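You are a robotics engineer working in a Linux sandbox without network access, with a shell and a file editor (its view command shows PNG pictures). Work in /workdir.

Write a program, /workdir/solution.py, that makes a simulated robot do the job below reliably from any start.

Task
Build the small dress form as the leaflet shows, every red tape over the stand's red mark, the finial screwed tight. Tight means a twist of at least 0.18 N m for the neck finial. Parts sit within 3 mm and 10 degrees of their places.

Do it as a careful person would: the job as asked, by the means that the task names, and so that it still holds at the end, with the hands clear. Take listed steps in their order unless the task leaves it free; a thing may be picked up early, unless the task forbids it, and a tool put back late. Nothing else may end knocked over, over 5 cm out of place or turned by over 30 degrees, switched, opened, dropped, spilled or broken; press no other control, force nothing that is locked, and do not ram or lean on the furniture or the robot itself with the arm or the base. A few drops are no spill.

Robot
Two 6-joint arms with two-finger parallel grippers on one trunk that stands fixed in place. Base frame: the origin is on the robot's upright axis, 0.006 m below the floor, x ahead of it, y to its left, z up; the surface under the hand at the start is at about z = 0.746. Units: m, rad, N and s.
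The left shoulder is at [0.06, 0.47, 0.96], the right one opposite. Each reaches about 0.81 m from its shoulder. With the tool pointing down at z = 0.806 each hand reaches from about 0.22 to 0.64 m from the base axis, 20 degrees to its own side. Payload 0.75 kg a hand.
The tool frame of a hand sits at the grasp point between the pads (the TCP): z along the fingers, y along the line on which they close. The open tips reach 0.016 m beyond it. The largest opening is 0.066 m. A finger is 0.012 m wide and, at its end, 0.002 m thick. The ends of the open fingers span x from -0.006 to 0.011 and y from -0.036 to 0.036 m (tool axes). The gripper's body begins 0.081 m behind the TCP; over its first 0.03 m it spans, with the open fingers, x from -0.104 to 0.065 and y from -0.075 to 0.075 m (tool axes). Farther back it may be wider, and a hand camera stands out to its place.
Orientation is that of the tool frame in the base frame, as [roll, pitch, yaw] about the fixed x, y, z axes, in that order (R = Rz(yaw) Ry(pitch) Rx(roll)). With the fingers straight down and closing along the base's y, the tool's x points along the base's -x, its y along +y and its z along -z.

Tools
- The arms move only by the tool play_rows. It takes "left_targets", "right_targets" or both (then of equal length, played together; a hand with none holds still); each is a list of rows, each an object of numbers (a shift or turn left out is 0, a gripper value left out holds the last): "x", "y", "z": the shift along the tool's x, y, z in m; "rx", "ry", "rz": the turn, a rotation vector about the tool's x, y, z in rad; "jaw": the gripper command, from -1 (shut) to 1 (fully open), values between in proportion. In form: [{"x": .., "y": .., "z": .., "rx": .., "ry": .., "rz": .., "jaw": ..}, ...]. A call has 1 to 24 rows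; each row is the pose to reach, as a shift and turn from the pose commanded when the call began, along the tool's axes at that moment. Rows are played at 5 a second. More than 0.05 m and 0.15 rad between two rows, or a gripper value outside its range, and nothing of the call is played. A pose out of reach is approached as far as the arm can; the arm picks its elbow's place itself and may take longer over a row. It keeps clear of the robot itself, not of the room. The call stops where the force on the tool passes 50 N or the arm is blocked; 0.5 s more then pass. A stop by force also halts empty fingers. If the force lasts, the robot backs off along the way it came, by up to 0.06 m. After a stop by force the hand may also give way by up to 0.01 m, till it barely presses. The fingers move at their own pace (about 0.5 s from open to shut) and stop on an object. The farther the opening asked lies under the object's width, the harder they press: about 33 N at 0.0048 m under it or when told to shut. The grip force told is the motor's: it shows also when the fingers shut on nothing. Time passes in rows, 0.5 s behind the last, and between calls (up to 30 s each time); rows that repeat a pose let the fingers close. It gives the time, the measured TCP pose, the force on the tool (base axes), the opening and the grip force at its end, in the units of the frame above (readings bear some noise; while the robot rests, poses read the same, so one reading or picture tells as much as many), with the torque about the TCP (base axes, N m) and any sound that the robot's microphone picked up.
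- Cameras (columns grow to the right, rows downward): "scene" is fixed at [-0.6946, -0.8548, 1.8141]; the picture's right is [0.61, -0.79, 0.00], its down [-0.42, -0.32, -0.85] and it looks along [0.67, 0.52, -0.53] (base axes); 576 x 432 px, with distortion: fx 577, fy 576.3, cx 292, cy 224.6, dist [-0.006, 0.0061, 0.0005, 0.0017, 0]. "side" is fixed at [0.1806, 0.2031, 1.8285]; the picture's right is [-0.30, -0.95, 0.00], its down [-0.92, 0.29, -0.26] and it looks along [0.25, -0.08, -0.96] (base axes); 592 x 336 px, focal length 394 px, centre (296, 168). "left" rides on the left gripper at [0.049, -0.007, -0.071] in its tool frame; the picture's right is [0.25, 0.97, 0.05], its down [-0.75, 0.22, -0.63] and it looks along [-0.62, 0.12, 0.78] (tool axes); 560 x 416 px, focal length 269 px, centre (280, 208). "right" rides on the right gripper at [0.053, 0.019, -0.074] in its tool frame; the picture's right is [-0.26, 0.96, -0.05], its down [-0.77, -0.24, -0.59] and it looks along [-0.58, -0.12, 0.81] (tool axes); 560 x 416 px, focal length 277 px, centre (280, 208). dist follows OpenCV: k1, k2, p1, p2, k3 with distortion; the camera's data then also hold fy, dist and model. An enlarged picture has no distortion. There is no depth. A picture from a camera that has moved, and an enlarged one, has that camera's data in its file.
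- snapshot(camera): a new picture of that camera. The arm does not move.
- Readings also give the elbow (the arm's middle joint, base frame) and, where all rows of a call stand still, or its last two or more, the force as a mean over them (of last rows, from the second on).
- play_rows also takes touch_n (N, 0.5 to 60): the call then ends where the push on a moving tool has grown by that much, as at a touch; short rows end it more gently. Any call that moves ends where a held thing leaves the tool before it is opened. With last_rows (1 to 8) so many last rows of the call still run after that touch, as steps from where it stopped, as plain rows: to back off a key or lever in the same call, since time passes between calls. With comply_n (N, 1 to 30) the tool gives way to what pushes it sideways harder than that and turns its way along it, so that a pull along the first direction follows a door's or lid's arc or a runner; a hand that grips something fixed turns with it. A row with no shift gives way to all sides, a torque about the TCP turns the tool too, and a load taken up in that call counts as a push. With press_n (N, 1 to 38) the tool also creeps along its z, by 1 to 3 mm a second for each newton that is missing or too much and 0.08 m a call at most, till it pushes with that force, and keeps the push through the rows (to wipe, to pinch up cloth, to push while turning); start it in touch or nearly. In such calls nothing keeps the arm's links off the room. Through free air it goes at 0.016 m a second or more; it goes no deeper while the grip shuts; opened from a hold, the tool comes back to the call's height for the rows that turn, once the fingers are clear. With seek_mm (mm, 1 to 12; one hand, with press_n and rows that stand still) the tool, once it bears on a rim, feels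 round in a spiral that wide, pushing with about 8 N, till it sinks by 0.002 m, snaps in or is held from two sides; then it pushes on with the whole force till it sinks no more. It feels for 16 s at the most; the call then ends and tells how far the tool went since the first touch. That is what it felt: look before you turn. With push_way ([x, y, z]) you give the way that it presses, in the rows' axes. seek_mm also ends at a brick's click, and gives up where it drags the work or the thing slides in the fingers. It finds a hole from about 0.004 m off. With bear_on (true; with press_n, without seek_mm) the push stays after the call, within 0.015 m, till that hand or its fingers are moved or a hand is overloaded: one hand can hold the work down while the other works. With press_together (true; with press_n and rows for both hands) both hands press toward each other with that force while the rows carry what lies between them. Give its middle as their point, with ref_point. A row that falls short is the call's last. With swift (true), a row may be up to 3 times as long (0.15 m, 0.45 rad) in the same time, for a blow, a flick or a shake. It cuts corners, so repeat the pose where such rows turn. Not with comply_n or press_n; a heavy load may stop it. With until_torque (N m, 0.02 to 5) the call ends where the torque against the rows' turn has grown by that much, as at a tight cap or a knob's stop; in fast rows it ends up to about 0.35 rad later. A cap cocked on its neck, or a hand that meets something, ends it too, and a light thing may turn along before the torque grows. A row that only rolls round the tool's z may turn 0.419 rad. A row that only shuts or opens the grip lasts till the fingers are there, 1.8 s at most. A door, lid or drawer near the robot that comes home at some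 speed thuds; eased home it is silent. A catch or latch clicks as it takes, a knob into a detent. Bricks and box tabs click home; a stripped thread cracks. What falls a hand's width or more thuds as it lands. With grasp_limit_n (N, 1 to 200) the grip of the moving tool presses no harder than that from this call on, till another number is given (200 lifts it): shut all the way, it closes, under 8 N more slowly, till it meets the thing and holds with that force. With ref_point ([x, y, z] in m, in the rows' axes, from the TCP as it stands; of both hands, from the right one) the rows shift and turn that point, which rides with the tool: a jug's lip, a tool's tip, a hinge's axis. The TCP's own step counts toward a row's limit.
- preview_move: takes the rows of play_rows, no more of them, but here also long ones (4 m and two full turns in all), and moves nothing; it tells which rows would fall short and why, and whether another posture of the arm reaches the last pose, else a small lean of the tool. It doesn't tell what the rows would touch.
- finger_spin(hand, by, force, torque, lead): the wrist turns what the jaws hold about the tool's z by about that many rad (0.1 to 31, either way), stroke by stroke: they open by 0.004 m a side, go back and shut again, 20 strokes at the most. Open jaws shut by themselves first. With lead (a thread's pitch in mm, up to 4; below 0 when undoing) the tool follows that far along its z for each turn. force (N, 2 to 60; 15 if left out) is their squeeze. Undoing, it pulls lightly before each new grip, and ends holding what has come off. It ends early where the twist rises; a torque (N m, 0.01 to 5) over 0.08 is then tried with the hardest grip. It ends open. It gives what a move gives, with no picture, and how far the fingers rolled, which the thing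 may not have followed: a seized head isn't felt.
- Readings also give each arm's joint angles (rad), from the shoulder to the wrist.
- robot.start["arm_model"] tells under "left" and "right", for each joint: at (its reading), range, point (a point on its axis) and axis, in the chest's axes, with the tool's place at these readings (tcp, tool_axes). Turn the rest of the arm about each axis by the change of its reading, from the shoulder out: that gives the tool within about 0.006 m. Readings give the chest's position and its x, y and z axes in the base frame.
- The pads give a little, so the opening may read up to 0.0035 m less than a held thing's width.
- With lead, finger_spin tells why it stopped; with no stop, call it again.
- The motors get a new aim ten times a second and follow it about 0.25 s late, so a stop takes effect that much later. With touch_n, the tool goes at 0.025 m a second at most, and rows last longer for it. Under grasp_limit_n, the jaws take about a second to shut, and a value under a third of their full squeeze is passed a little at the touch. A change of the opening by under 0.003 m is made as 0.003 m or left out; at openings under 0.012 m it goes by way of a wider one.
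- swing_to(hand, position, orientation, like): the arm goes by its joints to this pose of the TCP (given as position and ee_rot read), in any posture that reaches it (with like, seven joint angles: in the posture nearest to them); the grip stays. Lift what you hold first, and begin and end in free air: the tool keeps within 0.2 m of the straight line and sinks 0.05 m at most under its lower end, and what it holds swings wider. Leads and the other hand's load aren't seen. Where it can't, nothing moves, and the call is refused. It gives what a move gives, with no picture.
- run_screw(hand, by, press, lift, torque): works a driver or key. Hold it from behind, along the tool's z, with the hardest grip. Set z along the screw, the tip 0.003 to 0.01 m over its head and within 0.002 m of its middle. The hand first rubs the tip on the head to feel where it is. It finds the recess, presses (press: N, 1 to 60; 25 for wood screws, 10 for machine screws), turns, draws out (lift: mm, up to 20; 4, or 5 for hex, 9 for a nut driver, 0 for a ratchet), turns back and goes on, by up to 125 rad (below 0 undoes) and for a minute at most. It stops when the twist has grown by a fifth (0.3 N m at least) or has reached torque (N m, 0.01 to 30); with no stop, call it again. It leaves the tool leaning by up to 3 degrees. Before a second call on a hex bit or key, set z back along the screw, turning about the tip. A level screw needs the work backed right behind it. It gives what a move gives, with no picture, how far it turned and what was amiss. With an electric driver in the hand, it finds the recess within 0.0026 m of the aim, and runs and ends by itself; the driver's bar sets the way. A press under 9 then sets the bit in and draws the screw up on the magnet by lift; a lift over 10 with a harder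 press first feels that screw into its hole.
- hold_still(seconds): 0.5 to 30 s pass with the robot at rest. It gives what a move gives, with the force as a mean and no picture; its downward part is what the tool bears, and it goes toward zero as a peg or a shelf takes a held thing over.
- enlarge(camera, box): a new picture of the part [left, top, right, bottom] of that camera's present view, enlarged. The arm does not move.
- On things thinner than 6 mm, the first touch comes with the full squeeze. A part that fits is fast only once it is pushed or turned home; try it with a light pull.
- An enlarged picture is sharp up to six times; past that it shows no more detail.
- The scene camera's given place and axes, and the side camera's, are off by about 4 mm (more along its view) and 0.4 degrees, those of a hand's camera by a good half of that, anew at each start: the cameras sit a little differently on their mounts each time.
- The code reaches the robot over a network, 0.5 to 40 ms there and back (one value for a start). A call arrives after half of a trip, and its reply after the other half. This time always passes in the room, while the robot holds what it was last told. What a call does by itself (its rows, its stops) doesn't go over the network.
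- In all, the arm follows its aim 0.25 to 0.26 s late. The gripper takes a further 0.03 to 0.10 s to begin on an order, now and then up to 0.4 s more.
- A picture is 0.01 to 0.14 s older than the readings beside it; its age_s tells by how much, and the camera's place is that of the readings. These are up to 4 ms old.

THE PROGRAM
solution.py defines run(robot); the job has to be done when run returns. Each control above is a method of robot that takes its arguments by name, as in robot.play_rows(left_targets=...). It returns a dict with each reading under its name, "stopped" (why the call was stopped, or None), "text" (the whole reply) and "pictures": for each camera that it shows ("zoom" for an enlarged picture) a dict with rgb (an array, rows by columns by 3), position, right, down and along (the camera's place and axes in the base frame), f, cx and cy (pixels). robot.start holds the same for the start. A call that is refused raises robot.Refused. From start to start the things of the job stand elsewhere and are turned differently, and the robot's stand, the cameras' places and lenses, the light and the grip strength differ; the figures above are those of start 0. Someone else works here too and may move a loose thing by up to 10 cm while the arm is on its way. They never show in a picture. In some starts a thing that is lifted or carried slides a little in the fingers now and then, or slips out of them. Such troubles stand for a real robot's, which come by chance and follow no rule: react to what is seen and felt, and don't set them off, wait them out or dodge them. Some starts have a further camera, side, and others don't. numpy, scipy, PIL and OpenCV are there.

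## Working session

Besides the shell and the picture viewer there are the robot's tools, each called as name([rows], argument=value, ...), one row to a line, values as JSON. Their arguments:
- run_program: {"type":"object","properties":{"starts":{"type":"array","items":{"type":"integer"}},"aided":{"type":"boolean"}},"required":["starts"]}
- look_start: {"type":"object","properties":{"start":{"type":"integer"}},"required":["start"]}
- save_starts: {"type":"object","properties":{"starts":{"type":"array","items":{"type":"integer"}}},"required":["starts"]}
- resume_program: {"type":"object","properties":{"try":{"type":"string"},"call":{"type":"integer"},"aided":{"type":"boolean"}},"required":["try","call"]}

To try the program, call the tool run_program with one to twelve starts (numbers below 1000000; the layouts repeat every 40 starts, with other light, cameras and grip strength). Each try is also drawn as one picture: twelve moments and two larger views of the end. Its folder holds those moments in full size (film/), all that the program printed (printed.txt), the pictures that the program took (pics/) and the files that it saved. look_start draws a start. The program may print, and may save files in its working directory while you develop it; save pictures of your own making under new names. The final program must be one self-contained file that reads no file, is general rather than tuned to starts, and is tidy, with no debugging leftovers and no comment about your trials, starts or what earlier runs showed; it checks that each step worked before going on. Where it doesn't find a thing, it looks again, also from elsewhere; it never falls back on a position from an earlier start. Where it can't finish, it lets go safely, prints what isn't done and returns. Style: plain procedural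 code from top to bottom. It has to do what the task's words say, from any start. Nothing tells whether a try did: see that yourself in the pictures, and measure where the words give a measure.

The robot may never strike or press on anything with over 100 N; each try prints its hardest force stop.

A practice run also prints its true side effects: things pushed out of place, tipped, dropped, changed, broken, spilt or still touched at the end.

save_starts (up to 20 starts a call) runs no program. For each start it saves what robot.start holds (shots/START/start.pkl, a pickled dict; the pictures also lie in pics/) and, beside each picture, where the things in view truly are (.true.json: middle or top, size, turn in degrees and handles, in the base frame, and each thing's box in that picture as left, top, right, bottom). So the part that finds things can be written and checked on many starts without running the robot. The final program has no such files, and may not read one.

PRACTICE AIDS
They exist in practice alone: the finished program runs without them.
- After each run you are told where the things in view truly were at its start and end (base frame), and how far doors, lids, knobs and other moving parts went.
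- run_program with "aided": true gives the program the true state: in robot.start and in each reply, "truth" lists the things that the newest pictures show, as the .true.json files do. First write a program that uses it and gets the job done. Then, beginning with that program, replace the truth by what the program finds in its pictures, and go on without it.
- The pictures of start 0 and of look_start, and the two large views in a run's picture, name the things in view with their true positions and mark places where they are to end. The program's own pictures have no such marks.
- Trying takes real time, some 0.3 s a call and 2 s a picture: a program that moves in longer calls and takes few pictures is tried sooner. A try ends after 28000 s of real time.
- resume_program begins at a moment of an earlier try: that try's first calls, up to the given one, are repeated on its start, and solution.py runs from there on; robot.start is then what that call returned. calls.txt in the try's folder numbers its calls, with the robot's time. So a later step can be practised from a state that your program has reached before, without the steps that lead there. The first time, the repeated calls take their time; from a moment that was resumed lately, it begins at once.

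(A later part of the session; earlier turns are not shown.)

```bash
cd /workdir; cat src/65_look.py src/88_job.py
```

```text
# ---------------------------------------------------------------- looking

def picture_pose(picture):
    axes = np.c_[picture["right"], picture["down"], picture["along"]]
    return pose(Rotation.from_matrix(axes).as_matrix(), picture["position"])


def view_of(job, hand, picture, q):
    """The picture as seen from where the hand is at joint angles q, with a mask of what the fingers hide."""
    view = dict(rgb=picture["rgb"].astype(np.float32), f=picture["f"], c=np.array([picture["cx"], picture["cy"]]) - 0.5,
                hand=hand, q=q, T=camera_pose(job, hand, q), stacked=False)
    return dict(view, hidden=finger_mask(view, true_pose(job, hand, q), opening(job, hand)))


def blank_view(job, hand):
    """The camera's present field of view, without a new picture."""
    return view_of(job, hand, job["lens"][hand], joints(job, hand))


def look(job, hand, at=None, reach=0.0):
    """A new picture by the hand's camera; with `at`, enlarged on what lies within `reach` of that point."""
    if at is None:
        picture = job["robot"].snapshot(camera=hand)["pictures"][hand]
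    else:
        whole = blank_view(job, hand)
        (uv, depth), size = project(whole, at), np.array(whole["rgb"].shape[1::-1])
        half = size * np.clip(reach * whole["f"] / max(depth, 0.02) / size[1], 0.085, 0.49)
        uv = np.clip(uv, half, size - 1 - half)
        picture = job["robot"].enlarge(camera=hand, box=np.r_[uv - half, uv + half].astype(int).tolist())["pictures"]["zoom"]
    return view_of(job, hand, picture, backward(hand, picture_pose(picture) @ inverse(job["mount"][hand])))


def screened(job, view, name, T):
    """The view with a mask of all that may hide a thing at T: nearer things, held parts, the robot, and the rod through it."""
    eye = view["T"][:3, 3]
    things = [(other, P) for other, P in standing(job).items() if other != name and norm(P[:3, 3] - eye) < norm(T[:3, 3] - eye)]
    things += [(job["held"][hand][0], held_pose(job, hand)) for hand in HANDS if job["held"][hand] and job["held"][hand][0] != name]
    mask = np.uint8((on_level(view, pixel_grid(view), DECK_TOP)[..., 0] < DECK_FRONT) & (T[2, 3] < DECK_TOP < eye[2]))
    for other, P in things:
        mask |= silhouette(view, other, P, job["model"][SCALE])
    hand = OTHER[view["hand"]]
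    centres, radii = arm_balls(job, hand, joints(job, hand), opening(job, hand))
    if name in job["mounted"]:
        rod = np.arange(MESH[name]["height"] * job["model"][SCALE], rod_above(job, name), 0.003)[:, None] * UP
        centres, radii = np.r_[centres, carry(T, rod)], np.r_[radii, np.full(len(rod), 0.0055)]
    for uv, depth, radius in zip(*project(view, centres), radii):
        if 0.05 < depth < project(view, carry(T, UP * min(MESH[name]["height"] / 2, 0.02)))[1] + radius:
            cv2.circle(mask, uv.astype(int).tolist(), int(1.2 * radius * view["f"] / depth), 1, -1)
    return dict(view, hidden=view["hidden"] | (cv2.dilate(mask, np.ones((7, 7), np.uint8)) > 0), stacked=name in job["mounted"])


def best_fit(job, view, guesses, radius, share):
    """The guess (name, pose) that fits best within `radius` of its place, if it fits well and that share of it shows."""
    scale = job["model"][SCALE]
    zooms = (0.96, 1, 1.04) if job["calibrated"] else np.exp(np.arange(-3, 4) * 0.05)
    fits = [fit_shape(view, name, T, scale, LOOSE_FIT, 2.5) for _, name, T in search_shapes(view, guesses, scale, radius, zooms)[:5]]
    fit = max(filter(None, fits), key=lambda fit: fit["score"], default=None)
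    return fit if fit and fit["score"] > (0.78 if fit["name"] == "finial" else 0.66) and fit["share"] > share else None


def ways_round(job, name, T):
    """The poses in which the part has nearly the same outline, and how much speaks for each."""
    poses = spun(T, circle(LOOK_ALIKES[name]))
    return poses, np.interp(yaw_of(poses), circle(144), job["votes"][name], period=2 * np.pi)


def way_round_known(job, name):
    votes = ways_round(job, name, job["places"][name])[1]
    return name in job["toppled"] or votes[0] > 0.3 or (votes[1:] < -0.25).all()


def note(job, view, fit):
    """Takes in a fit of a thing that stands on the table: which way its red mark faces, its place, and the sighting."""
    name, known = fit["name"], job["places"].get(fit["name"])
    job["lost"].pop(name, None)
    job["toppled"].discard(name)
    if known is None or job["calibrated"] and norm(known[:2, 3] - fit["T"][:2, 3]) > 0.007:
        job["moves"][name] += 1
        job["votes"][name] = np.zeros(144)
    if job["calibrated"] and name != "stand" and fit["T"][2, 2] < np.cos(0.12):
        job["toppled"].add(name)
        job["places"][name] = fit["T"]
        return
    for T in spun(fit["T"], circle(LOOK_ALIKES[name])):
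        _, uv, normals, kinds = expected_edges(view, name, T, fit["scale"])
        mark = np.isin(kinds, (TAPE, DIAMOND)) & visible(view, uv)
        if mark.sum() >= (12 if name == "stand" else 5):
            vote = find_edges(view, uv[mark], normals[mark], kinds[mark], max(3, 4 * view["px_per_mm"]))[1].mean() - 0.4
            job["votes"][name] += vote * (abs(wrap(circle(144) - yaw_of(T))) <= min(0.3, np.pi / LOOK_ALIKES[name]))
    poses, votes = ways_round(job, name, fit["T"])
    if votes.max() > votes[0]:
        fit = fit_shape(view, name, poses[votes.argmax()], fit["scale"], LOOSE_FIT, 4) or fit
    job["sightings"].append(dict(sighting_from(view, fit), spot=(name, job["moves"][name])))
    if job["calibrated"]:
        calibrate(job)
    job["places"][name] = on_table(job, sighted_pose(job, job["sightings"][-1]))


def on_table(job, T):
    return pose(rot_z(yaw_of(T)), np.r_[T[:2, 3], job["model"][TABLE]])


def resting(job, name, R):
    """The poses with these axes in which a thing touches the level z = 0, its middle over the origin."""
    points = MESH[name]["V"].reshape(-1, 3) * job["model"][SCALE]
    return pose(R, -R[..., 2] * [1, 1, 0] * points[-1, 2] / 2 - (R[..., 2, :] @ points.T).min(-1)[..., None] * UP)


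def ways_to_lie(job, name):
    """The poses in which a thing is searched for: upright at first, after the survey also on its side and upside down."""
    axes = list(rot_z(circle(24)[:SEARCH_TURNS[name]]))
    if job["calibrated"] and name != "stand":
        axes += [R @ rot_y(np.pi) for R in axes if name not in ROUND]
        rolls = circle(1 if name in ROUND else 16 if name == "neck" else 4)[:4]
        axes += [R @ rot_y(tilt) @ rot_z(roll) for R in rot_z(circle(24)) for tilt in np.radians([78, 91, 104]) for roll in rolls]
    return resting(job, name, np.array(axes))


def scan(job, hand, names):
    """Looks closely at each patch in the camera's view that may be one of these things."""
    view = look(job, hand)
    if not job["calibrated"]:
        job["tint"][hand] = table_tint([v for v in job["views"] if v["hand"] == hand] + [view], job["model"][TABLE])
    view["bare"] = like_tint(view, job["tint"][hand])
    job["views"].append(view)
    for blob in blobs(view, job["tint"][hand], job["model"][TABLE]):
        radius, foot = blob["radius"], np.r_[blob["place"][:2], job["model"][TABLE]]
        guesses = [(name, T) for name in names for T in shifted(ways_to_lie(job, name), foot)
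                   if (radius < 0.025 if MESH[name]["radius"] < 0.02 else radius > 0.017)]
        if guesses and all(norm(T[:2, 3] - foot[:2]) > 0.025 for name, T in job["places"].items() if name not in names):
            close = look(job, hand, blob["place"], 0.085 if blob["shade"] < 0.9 and radius > 0.022 else 0.058 if radius > 0.02 else 0.04)
            fit = best_fit(job, close, guesses, 0.012 + 0.6 * radius, 0.65)
            if fit:
                note(job, close, fit)


def look_for(job, hand, name, T, share=0.45):
    """Looks from where the hand is for a thing near the pose T. Gives the view, and the fit if there is one."""
    view = look(job, hand, carry(T, UP * min(MESH[name]["height"] / 2, 0.02)), 0.018 + 1.1 * MESH[name]["radius"])
    view = screened(job, view, name, T)
    turns = circle(1 if name in job["toppled"] | {"stand"} else LOOK_ALIKES[name])
    return view, best_fit(job, view, [(name, P) for P in spun(T, turns)], 0.012, share)


def is_missing(job, view, name, T):
    """Whether the view shows the thing's place plainly, and hardly a trace of the thing."""
    fit = fit_shape(view, name, T, job["model"][SCALE], CLOSE_FIT, 3)
    return bool(fit and fit["share"] > 0.6 and fit["score"] < 0.5)


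def confirm(job, hand, name):
    """Measures a thing's place anew from where the hand is. False if it isn't there, None if the place is hidden."""
    view, fit = look_for(job, hand, name, job["places"][name])
    if fit:
        note(job, view, fit)
        return True
    return False if is_missing(job, view, name, job["places"][name]) else None


def go_and_see(job, target, hands=HANDS, facing=np.zeros(3), skip=()):
    """Takes a hand to a new clear view of the target, from the side `facing` if it can. Gives the hand, or None."""
    rng, options = job["random"], []
    for hand in hands:
        R = pointing(rng.uniform(-np.pi, np.pi, 3000), rng.uniform(0.8, 2.8, 3000), rng.normal(0, 0.8, 3000))
        clear = rng.choice([(-0.7, -0.45, 1), (0.7, -0.45, 1)] if job["held"][hand] else [(0, -0.3, 1)], 3000)
        ray = np.einsum("nij,nj->ni", R @ job["mount"][hand][:3, :3], unit(clear))
        eye = target - ray * rng.uniform(0.32 if job["held"][hand] else 0.18, 0.45, (3000, 1))
        q = joints_for(job, hand, pose(R, eye - R @ job["mount"][hand][:3, 3]))
        q, eye, ray = (a[(joint_room(q) > 0.03) & (ray[:, 2] < -0.45)] for a in (q, eye, ray))
        blocked = gaps(job, target + (eye - target)[:, None] * np.linspace(0.2, 1, 15)[:, None], skip).min(1) < 0.015
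        stale = sum(np.exp(-norm(eye - before) / 0.12) for before in job["viewpoints"][-4:])
        cost = 0.3 * norm((q - joints(job, hand)) * LEVERS) + 3 * norm(eye - target) - 2 * ray @ -facing + abs(ray[:, 2] + 0.8) + blocked + 2 * stale
        free = slack(job, hand, q) > 0.035
        options += [(c, hand, a, e) for c, a, e in zip(cost[free], q[free], eye[free])]
    for _, hand, q, eye in sorted(options, key=lambda option: option[0])[:5]:
        use(job, hand)
        if go(job, hand, q):
            job["viewpoints"].append(eye)
            return hand
    return None


def find(job, name):
    """Searches the table for a thing: round the place where it was last, then wherever it was looked at least."""
    near = job["lost"].get(name)
    taken = job["mounted"] + [held[0] for held in job["held"].values() if held]
    cells = cell_centres()[ndimage.binary_dilation(ndimage.binary_fill_holes(job["table"] > 0), iterations=2)]
    cells = np.c_[cells, np.full(len(cells), job["model"][TABLE] + 0.015)]
    interest = 1 + 3.0 * (gaps(job, cells) < 0) if near is None else 0.03 + np.exp(-(norm(cells[:, :2] - near[:2]) / 0.12) ** 2)
    for _ in range(30):
        targets = job["random"].choice(cells, 150)
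        covered = np.exp(-(norm(targets[:, None] - cells) / 0.1) ** 2)
        best = (covered @ interest).argmax()
        interest = interest * (1 - 0.75 * covered[best])
        hand = go_and_see(job, targets[best])
        if hand:
            scan(job, hand, [other for other in THINGS if other not in job["places"] and other not in taken])
        if name in job["places"]:
            return
    raise RuntimeError(f"the {name} cannot be found")


def make_sure_of(job, name):
    """Looks at a thing from further sides till it is clear where its red mark is."""
    for attempt in range(8):
        if way_round_known(job, name):
            return
        poses, votes = ways_round(job, name, job["places"][name])
        facing = -poses[np.argsort(-votes)[attempt % 2]][:3, 1]
        hand = go_and_see(job, poses[0][:3, 3] + 0.015 * UP, facing=facing, skip=(name,))
        if hand and confirm(job, hand, name) is False and attempt % 3 == 2:
            lose(job, name, poses[0][:3, 3])
    raise Setback(f"the red mark of the {name} cannot be seen")


def measure_stand(job, hand):
    """Measures the stand's place with this hand's camera, till two views agree on it."""
    before, seen = job["places"]["stand"][:3, 3], []
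    job["moves"]["stand"] += 1
    for attempt in range(7):
        if go_and_see(job, before + 0.015 * UP, [hand], skip=["stand"]) and confirm(job, hand, "stand"):
            seen += [job["places"]["stand"][:3, 3]] * bool(job["sightings"][-1]["score"] > 0.8 - 0.03 * attempt)
        if len(seen) > 1 and norm(seen[-1] - seen[:-1]).min() < 0.0015 or attempt > 3 and not seen:
            break
    if not seen:
        lose(job, "stand", before)
    job["places"]["stand"] = pose(job["places"]["stand"][:3, :3], np.median(seen, 0))
    job["measured"] = hand


def stand_has_moved(job, hand):
    """Whether the other hand's camera misses the stand at its place."""
    T = job["places"]["stand"]
    view, fit = look_for(job, OTHER[hand], "stand", T)
    return norm(np.cross(fit["T"][:3, 3] - T[:3, 3], unit(T[:3, 3] - view["T"][:3, 3]))) > 0.009 if fit else is_missing(job, view, "stand", T)


def is_seated(job, hand, name):
    """Whether the part is seen on its seat: from where the hand is, or else from elsewhere."""
    T = seat(job, name)
    for attempt in range(4):
        if attempt == 0 or go_and_see(job, T[:3, 3] + 0.015 * UP, [hand], skip=THINGS):
            fit = look_for(job, hand, name, T)[1]
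            if fit and norm((fit["T"][:3, 3] - T[:3, 3]) / [0.01, 0.01, 0.0035]) < 1:
                return True
    return False


def survey(job):
    """Looks the table over with both hands, calibrates the arms on what they see, and maps what is in the way."""
    for hand in HANDS:
        for x, y, heading, dip in SURVEY:
            T = pose(pointing(np.radians(heading) * SIDE[hand], np.radians(dip)), [x, y * SIDE[hand], SURVEY_HEIGHT])
            if go(job, hand, backward(hand, T)):
                scan(job, hand, THINGS)
        park(job, hand)
    if len(job["sightings"]) < 6:
        raise RuntimeError("the parts cannot be made out")
    calibrate(job)
    job["calibrated"], job["places"] = True, {}
    job["sightings"] = [s for s in job["sightings"] if s["misfit"] < 8]
    for sighting in sorted(job["sightings"], key=lambda s: s["score"] - 0.05 * s["misfit"]):
        job["places"][sighting["name"]] = on_table(job, sighted_pose(job, sighting))
    build_map(job)
    for name in THINGS:
        if name not in job["places"]:
            find(job, name)
            build_map(job)


# ---------------------------------------------------------------- the job

def new_job(robot):
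    """All that is known of the robot and the work; the steps keep it up to date."""
    start = robot.start
    return dict(
        robot=robot, readings=start, random=np.random.default_rng(0), lens={hand: start["pictures"][hand] for hand in HANDS},
        mount={hand: inverse(read_pose(start, hand)) @ picture_pose(start["pictures"][hand]) for hand in HANDS},
        aim={hand: read_pose(start, hand) for hand in HANDS}, trim=dict.fromkeys(HANDS, np.zeros(6)),
        way=dict.fromkeys(HANDS, np.zeros(6)), held=dict.fromkeys(HANDS),
        model=PRIOR.copy(), calibrated=False, sightings=[], views=[], viewpoints=[], tint={},
        room=np.ones(MAP_CELLS) * (CELL * np.arange(MAP_CELLS[2]) - TALLEST_THING), kept_free=[], clearance=1.0,
        places={}, lost={}, toppled=set(), moves=dict.fromkeys(THINGS, 0), votes={}, measured=None, mounted=[], setbacks=0, slides=0)


def next_step(job):
    """Does the one step that the state of things calls for."""
    name = ORDER[len(job["mounted"])]
    hand = next((hand for hand in HANDS if job["held"][hand]), None)
    unsure = [thing for thing in job["places"] if not way_round_known(job, thing)]
    if job["lost"]:
        return find(job, next(iter(job["lost"])))
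    if unsure:
        return make_sure_of(job, unsure[0])
    for other in set(job["places"]) - {"stand"}:
        if not can_take(dict(job, places={}), other, job["places"][other]):
            no_room(job, f"the {other} cannot be reached")
    must_slide = len(job["mounted"]) < 2 and job["slides"] < 6 and not stand_is_handy(job)
    if hand is None:
        job["slides"] += must_slide
        return slide_stand(job) if must_slide else pick_up(job, name)
    held, T = job["held"][hand]
    if must_slide or held != name or held in job["toppled"] or np.isinf(rod_effort(job, hand, name, inverse(T)[None]).min()):
        return set_down(job, hand)
    return screw_on(job, hand) if name == "finial" else thread_on(job, hand)


def build(job):
    """Goes on step by step till all parts are on, beginning anew from how things are after each setback."""
    for _ in range(150):
        count = len(job["mounted"])
        if count == len(ORDER):
            return
        try:
            for hand in HANDS:
                if not job["held"][hand] and opening(job, hand) < FULL_OPENING - 0.005:
                    set_jaws(job, hand, FULL_OPENING)
            next_step(job)
            if len(job["mounted"]) > count:
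                job.update(setbacks=0, clearance=1.0)
        except Setback as setback:
            job["setbacks"], job["kept_free"] = job["setbacks"] + 1, []
            if job["setbacks"] > 14:
                raise
    raise RuntimeError("the work gets no further")


def clear_hands(job):
    """Sets down whatever is held, and folds both arms away."""
    for hand in sorted(HANDS, key=lambda hand: -norm(joints(job, hand) - HOME)):
        if job["held"][hand]:
            set_down(job, hand)
        park(job, hand)


def run(robot):
    job = new_job(robot)
    try:
        for hand in HANDS:
            rise(job, hand)
        clear_hands(job)
        survey(job)
        build(job)
        print("The dress form is built and its finial is tight.")
    except (Setback, RuntimeError, robot.Refused) as trouble:
        print(f"Not done: {trouble}. Still to be fitted: {', '.join(ORDER[len(job['mounted']):] or ORDER[-1:])}.")
    try:
        clear_hands(job)
    except (Setback, robot.Refused) as trouble:
        print(f"The hands are not clear: {trouble}.")
```

```bash
cd /workdir; cat src/70_plan.py src/80_do.py
```

```text
# ---------------------------------------------------------------- choosing hands and grips

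def no_room(job, why):
    """Breaks the step off, and makes do with less clearance from now on."""
    job["clearance"] *= 0.55
    raise Setback(why)


def grips(job, name, skew=0.0, rise=0.0):
    """Tool poses, in the part's frame, that take it across its narrow side with the fingertips clear of its foot."""
    height, points, found = GRIP_HEIGHT[name] + rise, MESH[name]["V"] * job["model"][SCALE], [np.zeros((0, 4, 4))]
    reach_down = 0.016 * np.sin(GRIP_DIPS) + 0.0085 * abs(np.cos(GRIP_DIPS)) + 0.004
    back = np.where(np.sin(GRIP_DIPS) > 0.8, np.maximum(reach_down - height, 0) / np.sin(GRIP_DIPS), 0.01 if rise else 0.005)
    z = np.maximum(height, reach_down - back * np.sin(GRIP_DIPS))
    for heading in circle(LOOK_ALIKES[name]) + skew:
        closing, R = rot_z(heading)[:, 1], pointing(heading, GRIP_DIPS)
        across = points[points[..., 2] > height - 0.021] @ closing
        if np.ptp(across) < FULL_OPENING - 0.005:
            found.append(backed(pose(R, closing * (across.max() + across.min()) / 2 + z[:, None] * UP - PAD_MIDDLE * R[..., 0]), back))
    return np.concatenate(found)


def toppled_grips(job, name):
    """Grips from all round, across the part's narrow side or by a block's top and bottom, and what speaks against each."""
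    points, block = MESH[name]["V"].reshape(-1, 3) * job["model"][SCALE], jaws_for(name) == FULL_OPENING
    middle = np.maximum((points.min(0) + points.max(0)) / 2, [-1, -1, 0.013])
    sides = rot_z(circle(1 if block else 2 if name in ROUND else 8) / 2)
    sides = sides if name in ROUND else np.r_[sides, [rot([np.pi / 2, 0, 0])]]
    R = (sides[:, None, None] @ rot_y(circle(24))[:, None] @ rot_z(circle(2))).reshape(-1, 3, 3)
    back = np.arange(0.003, 0.03 if block else 0.012, 0.008)[:, None] + np.zeros(len(R))
    deep = back < ((middle - points) @ R[..., 2].T).max(0) + 0.002
    return backed(pose(R, middle - PAD_MIDDLE * R[..., 0]), back)[deep], (back[deep] / 0.013) ** 2


def taking_over(job, name, given):
    """For each of the given grips, what speaks against each toppled grip for the other hand; and which of these stand it up."""
    grip, drawback = toppled_grips(job, name)
    balls = hand_balls(0.6 * jaws_for(name))
    centres, radii = np.array([carry(T, balls[:, :3]) for T in grip]), balls[:, 3]
    upright = (centres[..., 2] > 0.003 + 1.3 * radii).all(1)
    gap = np.zeros((len(given), len(grip)))
    for k, T in enumerate(given):
        gap[k, upright] = (norm(centres[upright, :, None] - carry(T, balls[:, :3])) - radii - radii[:, None]).min((1, 2))
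    return np.where(gap > 0.004, drawback + 3 * np.exp(-gap / 0.008), np.inf), upright


def all_grips(job, name):
    """The grips, with those for tight corners that are askew or high up, and what speaks against each."""
    if name in job["toppled"]:
        grip, drawback = toppled_grips(job, name)
        onward, upright = taking_over(job, name, grip)
        return grip, drawback + np.where(upright, 0, NEW_GRIP + onward.min(1))
    skews = GRIP_SKEWS[:1 if name in ROUND else 9 if name == "neck" else None]
    rises = [0.0] + [MESH[name]["height"] * job["model"][SCALE] - 0.006 - GRIP_HEIGHT[name]] * (name in ORDER[:4])
    kinds = [(grips(job, name, skew, rise), abs(skew) * (1 if name == "neck" else 3) + 1.5 * (rise > 0)) for rise in rises for skew in skews]
    return np.concatenate([grip for grip, _ in kinds]), np.concatenate([np.full(len(grip), cost) for grip, cost in kinds])


def jaws_for(name):
    return 0.052 if name in ROUND + ("neck", "stand") else FULL_OPENING


def effort(job, hand, name, tools, skip=()):
    """How awkward it is to pass through a list of tool poses (each of any leading shape); infinite if it can't be done."""
    q = joints_for(job, hand, np.stack(tools, -3))
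    room = joint_room(q).min(-1)
    possible = (room > 0.04 * (job["clearance"] - 1)) & (abs(np.diff(q, axis=-2)).max((-1, -2)) < 0.8)
    cost = np.full(room.shape, np.inf)
    if possible.any():
        gap, radii = ball_gaps(job, hand, q[possible], jaws_for(name), skip={name, *skip} - {"stand"})
        ease = gap / (0.0015 + 0.25 * radii)
        crowded = np.where(ease.min((-1, -2)) > job["clearance"], 0.1 * np.exp(1 - np.maximum(ease, 0)).sum(-1).max(-1), np.inf)
        cost[possible] = np.exp(-room[possible] / 0.1) + crowded
    return cost


def spins(name, places):
    """The poses that amount to the same for this part, along a new axis."""
    return spun(places[..., None, :, :], circle(24 if name in ROUND else 1))


def table_effort(job, hand, name, places, grip):
    """The effort to take or leave the part at places on the table, for each of its spins and each grip."""
    T = spins(name, places)[..., None, :, :] @ grip
    return effort(job, hand, name, [backed(T, APPROACH), backed(T, APPROACH / 2), T, raised(T, LIFT)])


def rod_above(job, name):
    """The length of rod that stands above the part's seat."""
    return (MESH["stand"]["height"] - SEAT[name]) * job["model"][SCALE]


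def rod_effort(job, hand, name, grip):
    """The effort to bring the part down the rod and let it go, for each of its spins and each grip."""
    T = spins(name, seat(job, name))[:, None] @ grip
    way = [raised(T, height) for height in np.linspace(rod_above(job, name) + HOVER, 0, 6)]
    cost = effort(job, hand, name, way + [backed(T, APPROACH / 2)] + [backed(T, APPROACH)] * (name not in ORDER[-2:]))
    return np.where((grip[:, 2, 2] < -0.995) | (name != "finial"), cost, np.inf)


def reaches(spots):
    """The level distance of spots from either shoulder."""
    return np.array([norm((spots - SHOULDER[hand])[..., :2]) for hand in HANDS])


def table_spots(job, margin):
    spots = cell_centres()[job["table"] > margin]
    return np.c_[spots, np.full(len(spots), job["model"][TABLE])]


def stopovers(job, name):
    """Free places where the part can be set down for a new grip, and the least effort from each to its seat."""
    radius, rng, grip = MESH[name]["radius"] * job["model"][SCALE], job["random"], grips(job, name)
    spots = table_spots(job, radius + 0.025)
    reach = reaches(spots)
    free = np.minimum(gaps(job, spots + 0.008 * UP, (name,)), post_gaps(spots, job["kept_free"]))
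    good = (free > radius + 0.015) & (reach.min(0) < 0.68) & (reach.min(0) > 0.25)
    spots = spots[good][np.argsort(reach.max(0)[good] + rng.uniform(0, 4, good.sum()))[:40]]
    places = pose(rot_z(circle(1 if name in ROUND else 12) + rng.uniform(0, 1, (len(spots), 1))), spots[:, None]).reshape(-1, 4, 4)
    at_place = np.hstack([table_effort(job, hand, name, places, grip).min(1) for hand in HANDS])
    from_grip = np.hstack([rod_effort(job, hand, name, grip).min(0) for hand in HANDS])
    for _ in range(3):
        from_place = NEW_GRIP + (at_place + from_grip).min(1)
        from_grip = np.minimum(from_grip, (at_place + from_place[:, None]).min(0, initial=np.inf))
    crowded = np.exp((radius - gaps(job, places[:, :3, 3], (name,))) / 0.05)
    return places, np.minimum(from_place, 4) / 2 + 3 * crowded if job["kept_free"] else from_place


def choose_grip(job, name):
    """The hand and tool pose with which the part gets most easily to its seat, or out of the space to be kept free."""
    grip, drawback = all_grips(job, name)
    taking = np.array([table_effort(job, hand, name, job["places"][name], grip) for hand in HANDS]) + drawback
    taking += job["random"].uniform(0, 0.2, taking.shape) * job["setbacks"]
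    cost = taking + np.array([rod_effort(job, hand, name, grip).min(0, keepdims=True) for hand in HANDS])
    if name in job["toppled"]:
        cost = taking
    elif job["kept_free"]:
        cost[:] = np.inf
    if cost.min() > taking.min() + NEW_GRIP:
        places, onward = stopovers(job, name)
        for h, k in np.argwhere(taking.min(1) < np.sort(taking.min(1), None)[:17][-1]):
            leaving = table_effort(job, HANDS[h], name, places, grip[k:k + 1]).min((1, 2))
            cost[h, :, k] = np.minimum(cost[h, :, k], taking[h, :, k] + (leaving + onward).min(initial=np.inf))
    h, spin, k = np.unravel_index(cost.argmin(), cost.shape)
    return (HANDS[h], spins(name, job["places"][name])[spin] @ grip[k]) if np.isfinite(cost.min()) else None


def choose_stopover(job, hand, slants):
    """Where to put the held part down, at the first of these slants that the grip allows; or None."""
    name, held = job["held"][hand]
    places, onward = (np.concatenate(pair) for pair in zip(stopovers(job, name), stopovers(job, name)))
    for landing in resting(job, name, slants):
        cost = table_effort(job, hand, name, places, landing[None] @ inverse(held))[..., 0] + np.minimum(onward, 10)[:, None]
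        if np.isfinite(cost).any():
            return spins(name, places)[np.unravel_index(cost.argmin(), cost.shape)] @ landing
    return None


def choose_handover(job, hand):
    """The tool pose in which to hold the part out, and the grip with which the other hand takes it the right way up."""
    (name, held), rng = job["held"][hand], job["random"]
    drawback = taking_over(job, name, [inverse(held)])[0][0]
    grip, drawback = toppled_grips(job, name)[0][np.isfinite(drawback)], drawback[np.isfinite(drawback)]
    spots = rng.uniform([0.25, -0.15, 0.15], [0.5, 0.15, 0.4], (4000, 3)) + UP * job["model"][TABLE]
    giving = pose(Rotation.random(4000, rng).as_matrix(), spots)
    giving = giving[(gaps(job, spots) > 0.08) & (SIDE[hand] * giving[:, 1, 2] < -0.4)]
    taking = giving[:, None] @ held @ grip
    cost = effort(job, hand, name, [giving, backed(giving, APPROACH)])[:, None] + drawback + SIDE[OTHER[hand]] * taking[..., 1, 2]
    cost += effort(job, OTHER[hand], name, [backed(taking, 1.3 * APPROACH), backed(taking, APPROACH / 2), taking])
    if not np.isfinite(cost).any():
        return None, None
    k, g = np.unravel_index(cost.argmin(), cost.shape)
    return giving[k], grip[g]


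def choose_press(job, hand, middle):
    """The tool pose that sets the fingertips on the foot of a stand with this middle; None if they cannot get there."""
    dips = np.radians([[41], [139]])
    R = pointing(circle(48) + np.pi * (dips > np.pi / 2), dips).reshape(-1, 3, 3)
    tips = np.r_[middle[:2], job["model"][TABLE] + 0.017] - unit(R[..., 2] * [1, 1, 0]) * 0.042 * job["model"][SCALE]
    T = pose(R, tips - R @ FINGER[0].mean(0))
    loose = dict(job, places={name: P for name, P in job["places"].items() if name != "stand"})
    cost = effort(loose, hand, "stand", [backed(T, APPROACH), backed(T, APPROACH / 2), T])
    cost += np.exp(-joint_room(joints_for(job, hand, raised(T, -0.02))) / 0.1)
    return T[cost.argmin()] if np.isfinite(cost.min()) else None


# ---------------------------------------------------------------- choosing a place for the stand

def at_turn_of(job, name, stand):
    """The job as it would be at this part's turn with the stand at this pose, the other loose parts left aside."""
    return dict(job, places={"stand": stand}, mounted=list(ORDER[:ORDER.index(name)]))


def mounting_effort(job, stand, names, drift=DRIFT):
    """The effort to put these parts on, should the stand creep away from the arm meanwhile."""
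    crept = {hand: shifted(stand, unit((stand[:3, 3] - SHOULDER[hand]) * [1, 1, 0]) * drift * job["clearance"]) for hand in HANDS}
    return sum(min(rod_effort(at_turn_of(job, name, crept[hand]), hand, name, grips(job, name)).min() for hand in HANDS) ** 2
               for name in names)


def can_take(job, name, place):
    return any(np.isfinite(table_effort(job, hand, name, place, all_grips(job, name)[0] if awkward else grips(job, name))).any()
               for awkward in (False, True) for hand in HANDS)


def shut_in(job, stand, drift=DRIFT):
    """The parts that could not be taken with the stand near this pose."""
    return {name for name, T in job["places"].items() for crept in shifted(stand, rot_z(circle(4))[..., 0] * drift * job["clearance"])
            if name != "stand" and not can_take(at_turn_of(job, name, crept), name, T)}


def stand_is_handy(job):
    """Whether both hands reach the stand, all parts can be put on it, and it bars the way to none."""
    stand = job["places"]["stand"]
    return (reaches(stand[:3, 3]).max() < 0.755 and not shut_in(job, stand, 0.6 * DRIFT)
            and all(mounting_effort(job, stand, [name], 0.6 * DRIFT) < 0.8 for name in ORDER[len(job["mounted"]):]))


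def in_the_way(job, centres, radii):
    """The loose parts that these balls would touch."""
    return {name for name, T in job["places"].items() if name != "stand" and (post_gaps(centres, posts(job, name, T)) - radii).min() < 0.012}


def best_hold(job, way):
    """For the stand's poses along a slide: the effort, hand, hold low on the rod, and swept balls of the easiest way to do it."""
    height = SEAT[ORDER[len(job["mounted"])]] * job["model"][SCALE] + 0.022
    holds = backed(pose(pointing(circle(4)[:, None], GRIP_DIPS), height * UP), 0.005).reshape(-1, 4, 4)
    tools, options = list(way[:, None] @ holds), [(np.inf,)]
    for hand in HANDS:
        q = joints_for(job, hand, np.array([backed(tools[0], APPROACH)] + tools + [backed(tools[-1], APPROACH)]))
        cost = effort(dict(job, places={}), hand, "stand", tools)
        for k in (0, -1) if np.isfinite(cost).any() else ():
            cost += effort(dict(job, places={"stand": way[k]}), hand, "stand", [backed(tools[k], d) for d in (APPROACH, APPROACH / 2, 0)]) / 2
        for k in np.flatnonzero(np.isfinite(cost)):
            balls = arm_balls(job, hand, q[:, k], jaws_for("stand"))
            options.append((cost[k] + NEW_GRIP * len(in_the_way(job, *balls)), hand, holds[k], balls))
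    return min(options, key=lambda option: option[0])


def choose_slide(job):
    """A short slide after which all parts can be put on the stand: hand, hold, goal, the space it needs and the parts in that."""
    stand, radius = job["places"]["stand"], MESH["stand"]["radius"] * job["model"][SCALE]
    spots = np.r_[[stand[:3, 3]], job["random"].permutation(table_spots(job, radius + 0.015))]
    (near, far), options = np.sort(reaches(spots), 0), []
    longest = 0.1 + 1.5 * max(near[0] - 0.48, far[0] - 0.76, 0)
    for spot in spots[(near < 0.53) & (far < 0.735) & (norm(spots - stand[:3, 3]) < longest)][:90]:
        line = np.linspace(stand[:3, 3], spot, 9)[1:]
        if (gaps(job, line + 0.008 * UP, THINGS) > radius + np.linspace(0, 0.02, 8)).all():
            cost = 4 * norm(spot - stand[:3, 3]) + NEW_GRIP * len(in_the_way(job, line, radius))
            cost += 3 * mounting_effort(job, pose(stand[:3, :3], spot), ["finial"])
            for turn in np.radians(np.arange(-84, 85, 12)):
                # The fingers can only turn the heavy foot while it slides.
                stuck = max(abs(turn) - 6 * norm(spot - stand[:3, 3]), 0)
                options.append((cost + 0.5 * abs(turn) + 10 * stuck, np.r_[spot - stand[:3, 3], 0, 0, turn]))
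    movable, plans = {name for name in ORDER if name in job["places"] and can_take(job, name, job["places"][name])}, []
< truncated lines 259-304 >
...:
    go_straight(job, hand, backed(tool_pose(job, hand), distance), free=False)
    set_jaws(job, hand, FULL_OPENING)


def reach_in(job, hand, name, tool):
    """Brings the open fingers round a thing, along their own direction. False if they don't get there."""
    go_straight(job, hand, backed(tool, 0.05), jaws=jaws_for(name))
    settle(job, hand, backed(tool, 0.05), 0.0012)
    return go_straight(job, hand, tool, 0.008) and settle(job, hand, tool, 0.0012)


def take(job, hand, name, tool):
    """Goes to the part, looks once more from close by, grips it and lifts it."""
    grip = inverse(job["places"][name]) @ tool
    travel(job, hand, backed(tool, APPROACH))
    if confirm(job, hand, name) is False:
        lose(job, name, tool[:3, 3])
    tool, planned = job["places"][name] @ grip, tool
    if norm(twist_between(planned, tool) * [1, 1, 1, 0.04, 0.04, 0.04]) > 0.012 or not way_round_known(job, name):
        raise Setback(f"the {name} has been moved")
    T = see_in_hand(job, hand, name, job["places"][name]) if reach_in(job, hand, name, tool) else None
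    if T is None:
        back_off(job, hand)
        lose(job, name, tool[:3, 3])
    job["held"][hand] = (name, inverse(tool_pose(job, hand)) @ T)
    del job["places"][name]
    set_jaws(job, hand, 0)
    go_straight(job, hand, raised(tool, LIFT))
    check_grip(job, hand)


def release(job, hand, name):
    """Stops pushing and opens the fingers."""
    go_straight(job, hand, tool_pose(job, hand), free=False)
    job["held"][hand] = None
    set_jaws(job, hand, jaws_for(name))


def note_move(job, name, T):
    """Takes in that the robot has put a thing at T."""
    job["places"][name] = on_table(job, T)
    job["moves"][name] += 1
    job["votes"][name] = 0.5 * (abs(wrap(circle(144) - yaw_of(T))) < 0.5) * (name not in job["toppled"])
    job["toppled"].discard(name)


def hand_over(job, hand):
    """Passes the held part to the other hand. False if that does not get hold of it."""
    name, other = job["held"][hand][0], OTHER[hand]
    tool, grip = choose_handover(job, hand)
    if tool is None:
        return False
    travel(job, hand, tool)
    if not check_grip(job, hand) or not go(job, other, joints_for(job, other, backed(held_pose(job, hand) @ grip, 1.3 * APPROACH))):
        return False
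    fit = look_for(job, other, name, held_pose(job, hand), 0.25)[1]
    T = fit["T"] if fit else held_pose(job, hand)
    if reach_in(job, other, name, T @ grip):
        set_jaws(job, other, 0)
    if not 0.015 < opening(job, other) < jaws_for(name) - 0.005:
        back_off(job, other)
        return False
    job["held"][other] = (name, inverse(tool_pose(job, other)) @ T)
    release(job, hand, name)
    back_off(job, hand)
    check_grip(job, other)
    return True


def set_down(job, hand):
    """Stands the held part on a free spot, or else lays it there. One that lay toppled may have to change hands first."""
    name, upright = job["held"][hand][0], rot_y(np.array([0, 0.08, -0.08, 0.16, -0.16, 0.25, -0.25, 0.35, -0.35]))
    if name in job["toppled"] and choose_stopover(job, hand, upright) is None and (hand_over(job, hand) or hand_over(job, hand)):
        hand = OTHER[hand]
    place = choose_stopover(job, hand, np.r_[upright, rot_y(np.pi / 2) @ rot_z(circle(4)[::-1]), [rot_y(np.pi)]])
    if place is None:
        no_room(job, f"there is no room to set the {name} down")
    travel(job, hand, tool_for(job, hand, raised(place, LIFT)))
    check_grip(job, hand)
    go_straight(job, hand, tool_for(job, hand, raised(place, 0.01)))
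    go_straight(job, hand, tool_for(job, hand, raised(place, -0.003)), 0.003, free=False)
    T = held_pose(job, hand)
    release(job, hand, name)
    note_move(job, name, T)
    back_off(job, hand)
    if T[2, 2] < 0.9 or confirm(job, hand, name) is False:
        lose(job, name, T[:3, 3])


def clear_space(job, space, names):
    """Puts these parts somewhere outside the space, which is given as upright cylinders."""
    job["kept_free"] = space
    for name in sorted(names):
        choice = choose_grip(job, name)
        if choice is None:
            no_room(job, f"the {name} cannot be put aside")
        take(job, choice[0], name, choice[1])
        set_down(job, choice[0])
    job["kept_free"] = []


def pick_up(job, name):
    """Takes the part whose turn it is; where there is no room for that, puts its nearest neighbour aside."""
    choice, place = choose_grip(job, name), job["places"][name]
    if choice is None:
        others = sorted(set(job["places"]) - {name, "stand"}, key=lambda other: norm(job["places"][other][:3, 3] - place[:3, 3]))
        for other in others:
            if choose_grip(dict(job, places={n: T for n, T in job["places"].items() if n != other}), name):
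                return clear_space(job, [(*job["places"][n][:2, 3], 0.1, 1.0) for n in (name, other, "stand")], [other])
        no_room(job, f"the {name} cannot be brought to the rod")
    hand, tool = choice
    if job["measured"] != hand and np.isfinite(rod_effort(job, hand, name, (inverse(place) @ tool)[None]).min()):
        measure_stand(job, hand)
    return take(job, hand, name, tool)


def slide_stand(job):
    """Slides the stand, held low on its rod and eased off the table, to where the hands can reach all of the rod."""
    hand, hold, goal, space, hindering = choose_slide(job)
    clear_space(job, space, hindering)
    measure_stand(job, hand)
    approach_stand(job, hand, backed(hold, APPROACH))
    if not reach_in(job, hand, "stand", job["places"]["stand"] @ hold):
        back_off(job, hand)
        raise Setback("the fingers don't get round the rod")
    set_jaws(job, hand, 0)
    job["measured"] = None
    if opening(job, hand) < 0.003:
        raise Setback("the fingers have missed the rod")
    poses = [job["places"]["stand"]] * 3 + steps_between(job["places"]["stand"], goal, 0.005, 0.04) + [goal] * 2
    way = joints_for(job, hand, raised(np.array(poses), 0.01) @ hold)
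    follow(job, hand, way, free=False)
    follow(job, hand, np.linspace(way[-1], way[-1] + np.clip(way[-1] - joints(job, hand), -0.02, 0.02), 4), free=False)
    go_straight(job, hand, raised(goal, -0.002) @ hold, 0.003, free=False)
    T = tool_pose(job, hand) @ inverse(hold)
    release(job, hand, "stand")
    note_move(job, "stand", T)
    back_off(job, hand)
    measure_stand(job, hand)


# ---------------------------------------------------------------- putting the parts on the rod

def approach_stand(job, hand, offset):
    """Takes the tool to a pose given in the stand's frame, and checks that the stand is still there."""
    before = job["places"]["stand"]
    travel(job, hand, before @ offset)
    if stand_has_moved(job, hand):
        job["lost"]["stand"] = before[:3, 3]
        measure_stand(job, hand)
        if norm(job["places"]["stand"][:3, 3] - before[:3, 3]) > 0.005:
            raise Setback("the stand has been moved")
        travel(job, hand, job["places"]["stand"] @ offset)


def hover_over_rod(job, hand):
    """Brings the held part over the rod's tip. Gives the pose in which it is to be seated."""
    name, held = job["held"][hand]
    if job["measured"] != hand:
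        measure_stand(job, hand)
    goals = spins(name, seat(job, name))
    cost = rod_effort(job, hand, name, inverse(held)[None])[:, 0]
    if name == "finial":
        cost += abs(joints_for(job, hand, tool_for(job, hand, goals))[:, 5] - SIDE[hand] * STROKE / 2)
    if np.isinf(cost.min()):
        raise Setback(f"the {name} cannot be put on in this grip")
    on_stand = inverse(job["places"]["stand"]) @ goals[cost.argmin()]
    approach_stand(job, hand, tool_for(job, hand, raised(on_stand, rod_above(job, name) + HOVER)))
    check_grip(job, hand)
    if np.isinf(rod_effort(job, hand, name, inverse(job["held"][hand][1])[None])[cost.argmin(), 0]):
        raise Setback(f"the {name} has slid too far in the fingers")
    neck = look_for(job, hand, "neck", seat(job, "neck"), 0.25)[1] if name == "finial" else None
    error = carry(neck["T"] - seat(job, "neck"), UP * MESH["neck"]["height"]) if neck else 0
    return shifted(job["places"]["stand"] @ on_stand, error)


def lower(job, hand, goal, height, step):
    """Aims the held part at a height over its goal. Gives the height to which it gets."""
    go_straight(job, hand, tool_for(job, hand, raised(goal, height)), step, free=False)
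    return held_pose(job, hand)[2, 3] - goal[2, 3]


def withdraw(job, hand, goal, why):
    """Lifts the held part off the rod again and breaks the step off. Every other time it is set down for a new grip."""
    lower(job, hand, goal, rod_above(job, job["held"][hand][0]) + HOVER, 0.006)
    if job["setbacks"] % 2:
        set_down(job, hand)
    raise Setback(why)


def enter_tip(job, hand, goal):
    """Dips the held part round the expected place of the rod's tip till it sinks on. Gives the goal that goes with that."""
    name, heights = job["held"][hand][0], []
    top = rod_above(job, name)
    for height in (0.014, 0.008):
        go_straight(job, hand, tool_for(job, hand, raised(goal, top + height)), 0.005)
    job["measured"] = None
    for aim in shifted(goal, PECKS * (0.55 if name == "finial" else 1)):
        check_grip(job, hand)
        settle(job, hand, tool_for(job, hand, raised(aim, top + 0.004)), 0.0009)
        heights.append(lower(job, hand, aim, top - 0.008, 0.0015))
        if heights[-1] < top - 0.0024 or name == "finial" and heights[-1] < max(heights) - 0.0014:
            return aim
        lower(job, hand, aim, top + 0.005, 0.003)
    return withdraw(job, hand, goal, "the rod's tip is not found")


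def enter_square(job, hand, goal):
    """Works the held block on from the rod's round tip to its square, shifting and turning it a little while it sticks."""
    top = rod_above(job, job["held"][hand][0])
    for aim in spun(shifted(goal, 0.5 * np.r_[PECKS[:1], PECKS[:6]]), np.array([0, 0, 0.1, -0.1, 0.2, -0.2, 0])):
        settle(job, hand, tool_for(job, hand, raised(aim, top - 0.006)), 0.0018)
        if lower(job, hand, aim, top - 0.026, 0.002) < top - 0.018:
            return aim
        lower(job, hand, aim, top - 0.006, 0.003)
        check_grip(job, hand)
    return withdraw(job, hand, goal, "the rod's square is not found")


def thread_on(job, hand):
    """Brings the held block down the rod onto its seat and lets it go."""
    name = job["held"][hand][0]
    goal = enter_square(job, hand, enter_tip(job, hand, hover_over_rod(job, hand)))
    for height in np.arange(rod_above(job, name) - 0.045, 0, -0.04):
        if lower(job, hand, goal, height, 0.006) > height + 0.01:
            withdraw(job, hand, goal, f"the {name} sticks on the rod")
    if abs(lower(job, hand, goal, -0.004, 0.004)) > 0.0025:
        check_grip(job, hand)
        if abs(lower(job, hand, goal, -0.009, 0.004)) > 0.004:
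            withdraw(job, hand, goal, f"the {name} does not come to rest on its seat")
    release(job, hand, name)
    back_off(job, hand, APPROACH / 2 if name == "neck" else APPROACH)
    job["mounted"].append(name)
    if not is_seated(job, hand, name):
        lose(job, name, goal[:3, 3])


def regrip_finial(job, hand, finial):
    """Turns the open hand back and shuts it on the finial's middle again. Gives the finial's pose."""
    grip = raised(grips(job, "finial")[np.argmax(np.sin(GRIP_DIPS))], 0.0015)
    back = STROKE / 2 - SIDE[hand] * joints(job, hand)[5]
    finial = pose(rot_z(yaw_of(tool_pose(job, hand) @ inverse(grip)) + back), finial[:3, 3])
    follow(job, hand, joints_for(job, hand, spun(finial, np.linspace(-back, 0, 22)) @ grip))
    fit = look_for(job, hand, "finial", finial)[1]
    if fit:
        finial = shifted(finial, carry(fit["T"] - finial, 0.015 * UP))
    settle(job, hand, finial @ grip, 0.0011)
    set_jaws(job, hand, 0)
    if opening(job, hand) < 0.018:
        back_off(job, hand, APPROACH / 2)
        lose(job, "finial", finial[:3, 3])
    return finial


def turn_finial(job, hand, finial, step, free):
    """Turns the gripped finial clockwise by one stroke, in small steps where it resists. Gives the twists felt beyond `free`."""
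    grip, angle, felt = inverse(finial) @ tool_pose(job, hand), 0.0, np.zeros(2)
    while angle < STROKE and felt[-3:].mean() < TIGHT and (felt > 0.5 * TIGHT).sum() < 12:
        last, angle = angle, min(angle + (step if felt[-1] < 0.045 and felt[-2] < 0.08 else 0.05), STROKE)
        way = raised(spun(finial, -np.linspace(last, angle, int((angle - last) / 0.14) + 2)[1:]), -0.003) @ grip
        if not follow(job, hand, joints_for(job, hand, way), free=False, until_torque=1.2 * TIGHT):
            return np.r_[felt[2:], 1.2 * TIGHT]
        felt = np.r_[felt, job["readings"][hand + "_torque"][2] - free]
    return felt[2:]


def hold_stand(job, hand, middle):
    """Presses the stand's foot onto the table with the shut fingertips, so that it cannot turn. False if they don't get there."""
    T = choose_press(job, hand, middle)
    if T is None or not go(job, hand, joints_for(job, hand, backed(raised(T, 0.01), APPROACH))):
        return False
    go_straight(job, hand, raised(T, 0.01), jaws=0)
    settle(job, hand, raised(T, 0.01), 0.002)
    for depth in np.arange(0.004, 0.035, 0.005):
        if not follow(job, hand, [joints_for(job, hand, raised(T, -depth))], free=False) or job["readings"][hand + "_ft_force"][2] > 13:
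            break
    return True


def screw_on(job, hand):
    """Sets the held finial on the stud and turns it till it is tight. Where the pads slip, a little less twist will do."""
    goal = enter_tip(job, hand, hover_over_rod(job, hand))
    job["mounted"].append("finial")
    finial, running, stiff_strokes, holding = pose(goal[:3, :3], held_pose(job, hand)[:3, 3]), [0.035] * 3, 0, False
    for _ in range(32):
        free, far = np.median(running), finial[2, 3] > goal[2, 3] + 0.0022
        felt = turn_finial(job, hand, finial, 0.05 if stiff_strokes else STROKE if far else 0.2, free)
        most = np.convolve(felt, np.ones(3) / 3).max()
        running += list(free + felt[felt < 0.07 + 0.05 * far])
        tight = most >= TIGHT - 0.01 * np.clip(stiff_strokes - 1, 0, 5)
        stiff_strokes += most > 0.08
        release(job, hand, "finial")
        if tight or stiff_strokes > 8:
            break
        if stiff_strokes and not holding:
            holding = hold_stand(job, OTHER[hand], finial[:3, 3])
        finial = regrip_finial(job, hand, finial)
    else:
        release(job, hand, "finial")
    back_off(job, hand, APPROACH / 2)
    if holding:
        go_straight(job, OTHER[hand], raised(tool_pose(job, OTHER[hand]), 0.012), 0.004, free=False)
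        back_off(job, OTHER[hand])
    job["places"]["stand"] = shifted(job["places"]["stand"], (finial - goal)[:3, 3] * [1, 1, 0])
    if not tight or not is_seated(job, hand, "finial"):
        raise RuntimeError("the finial is not screwed down tight")
```

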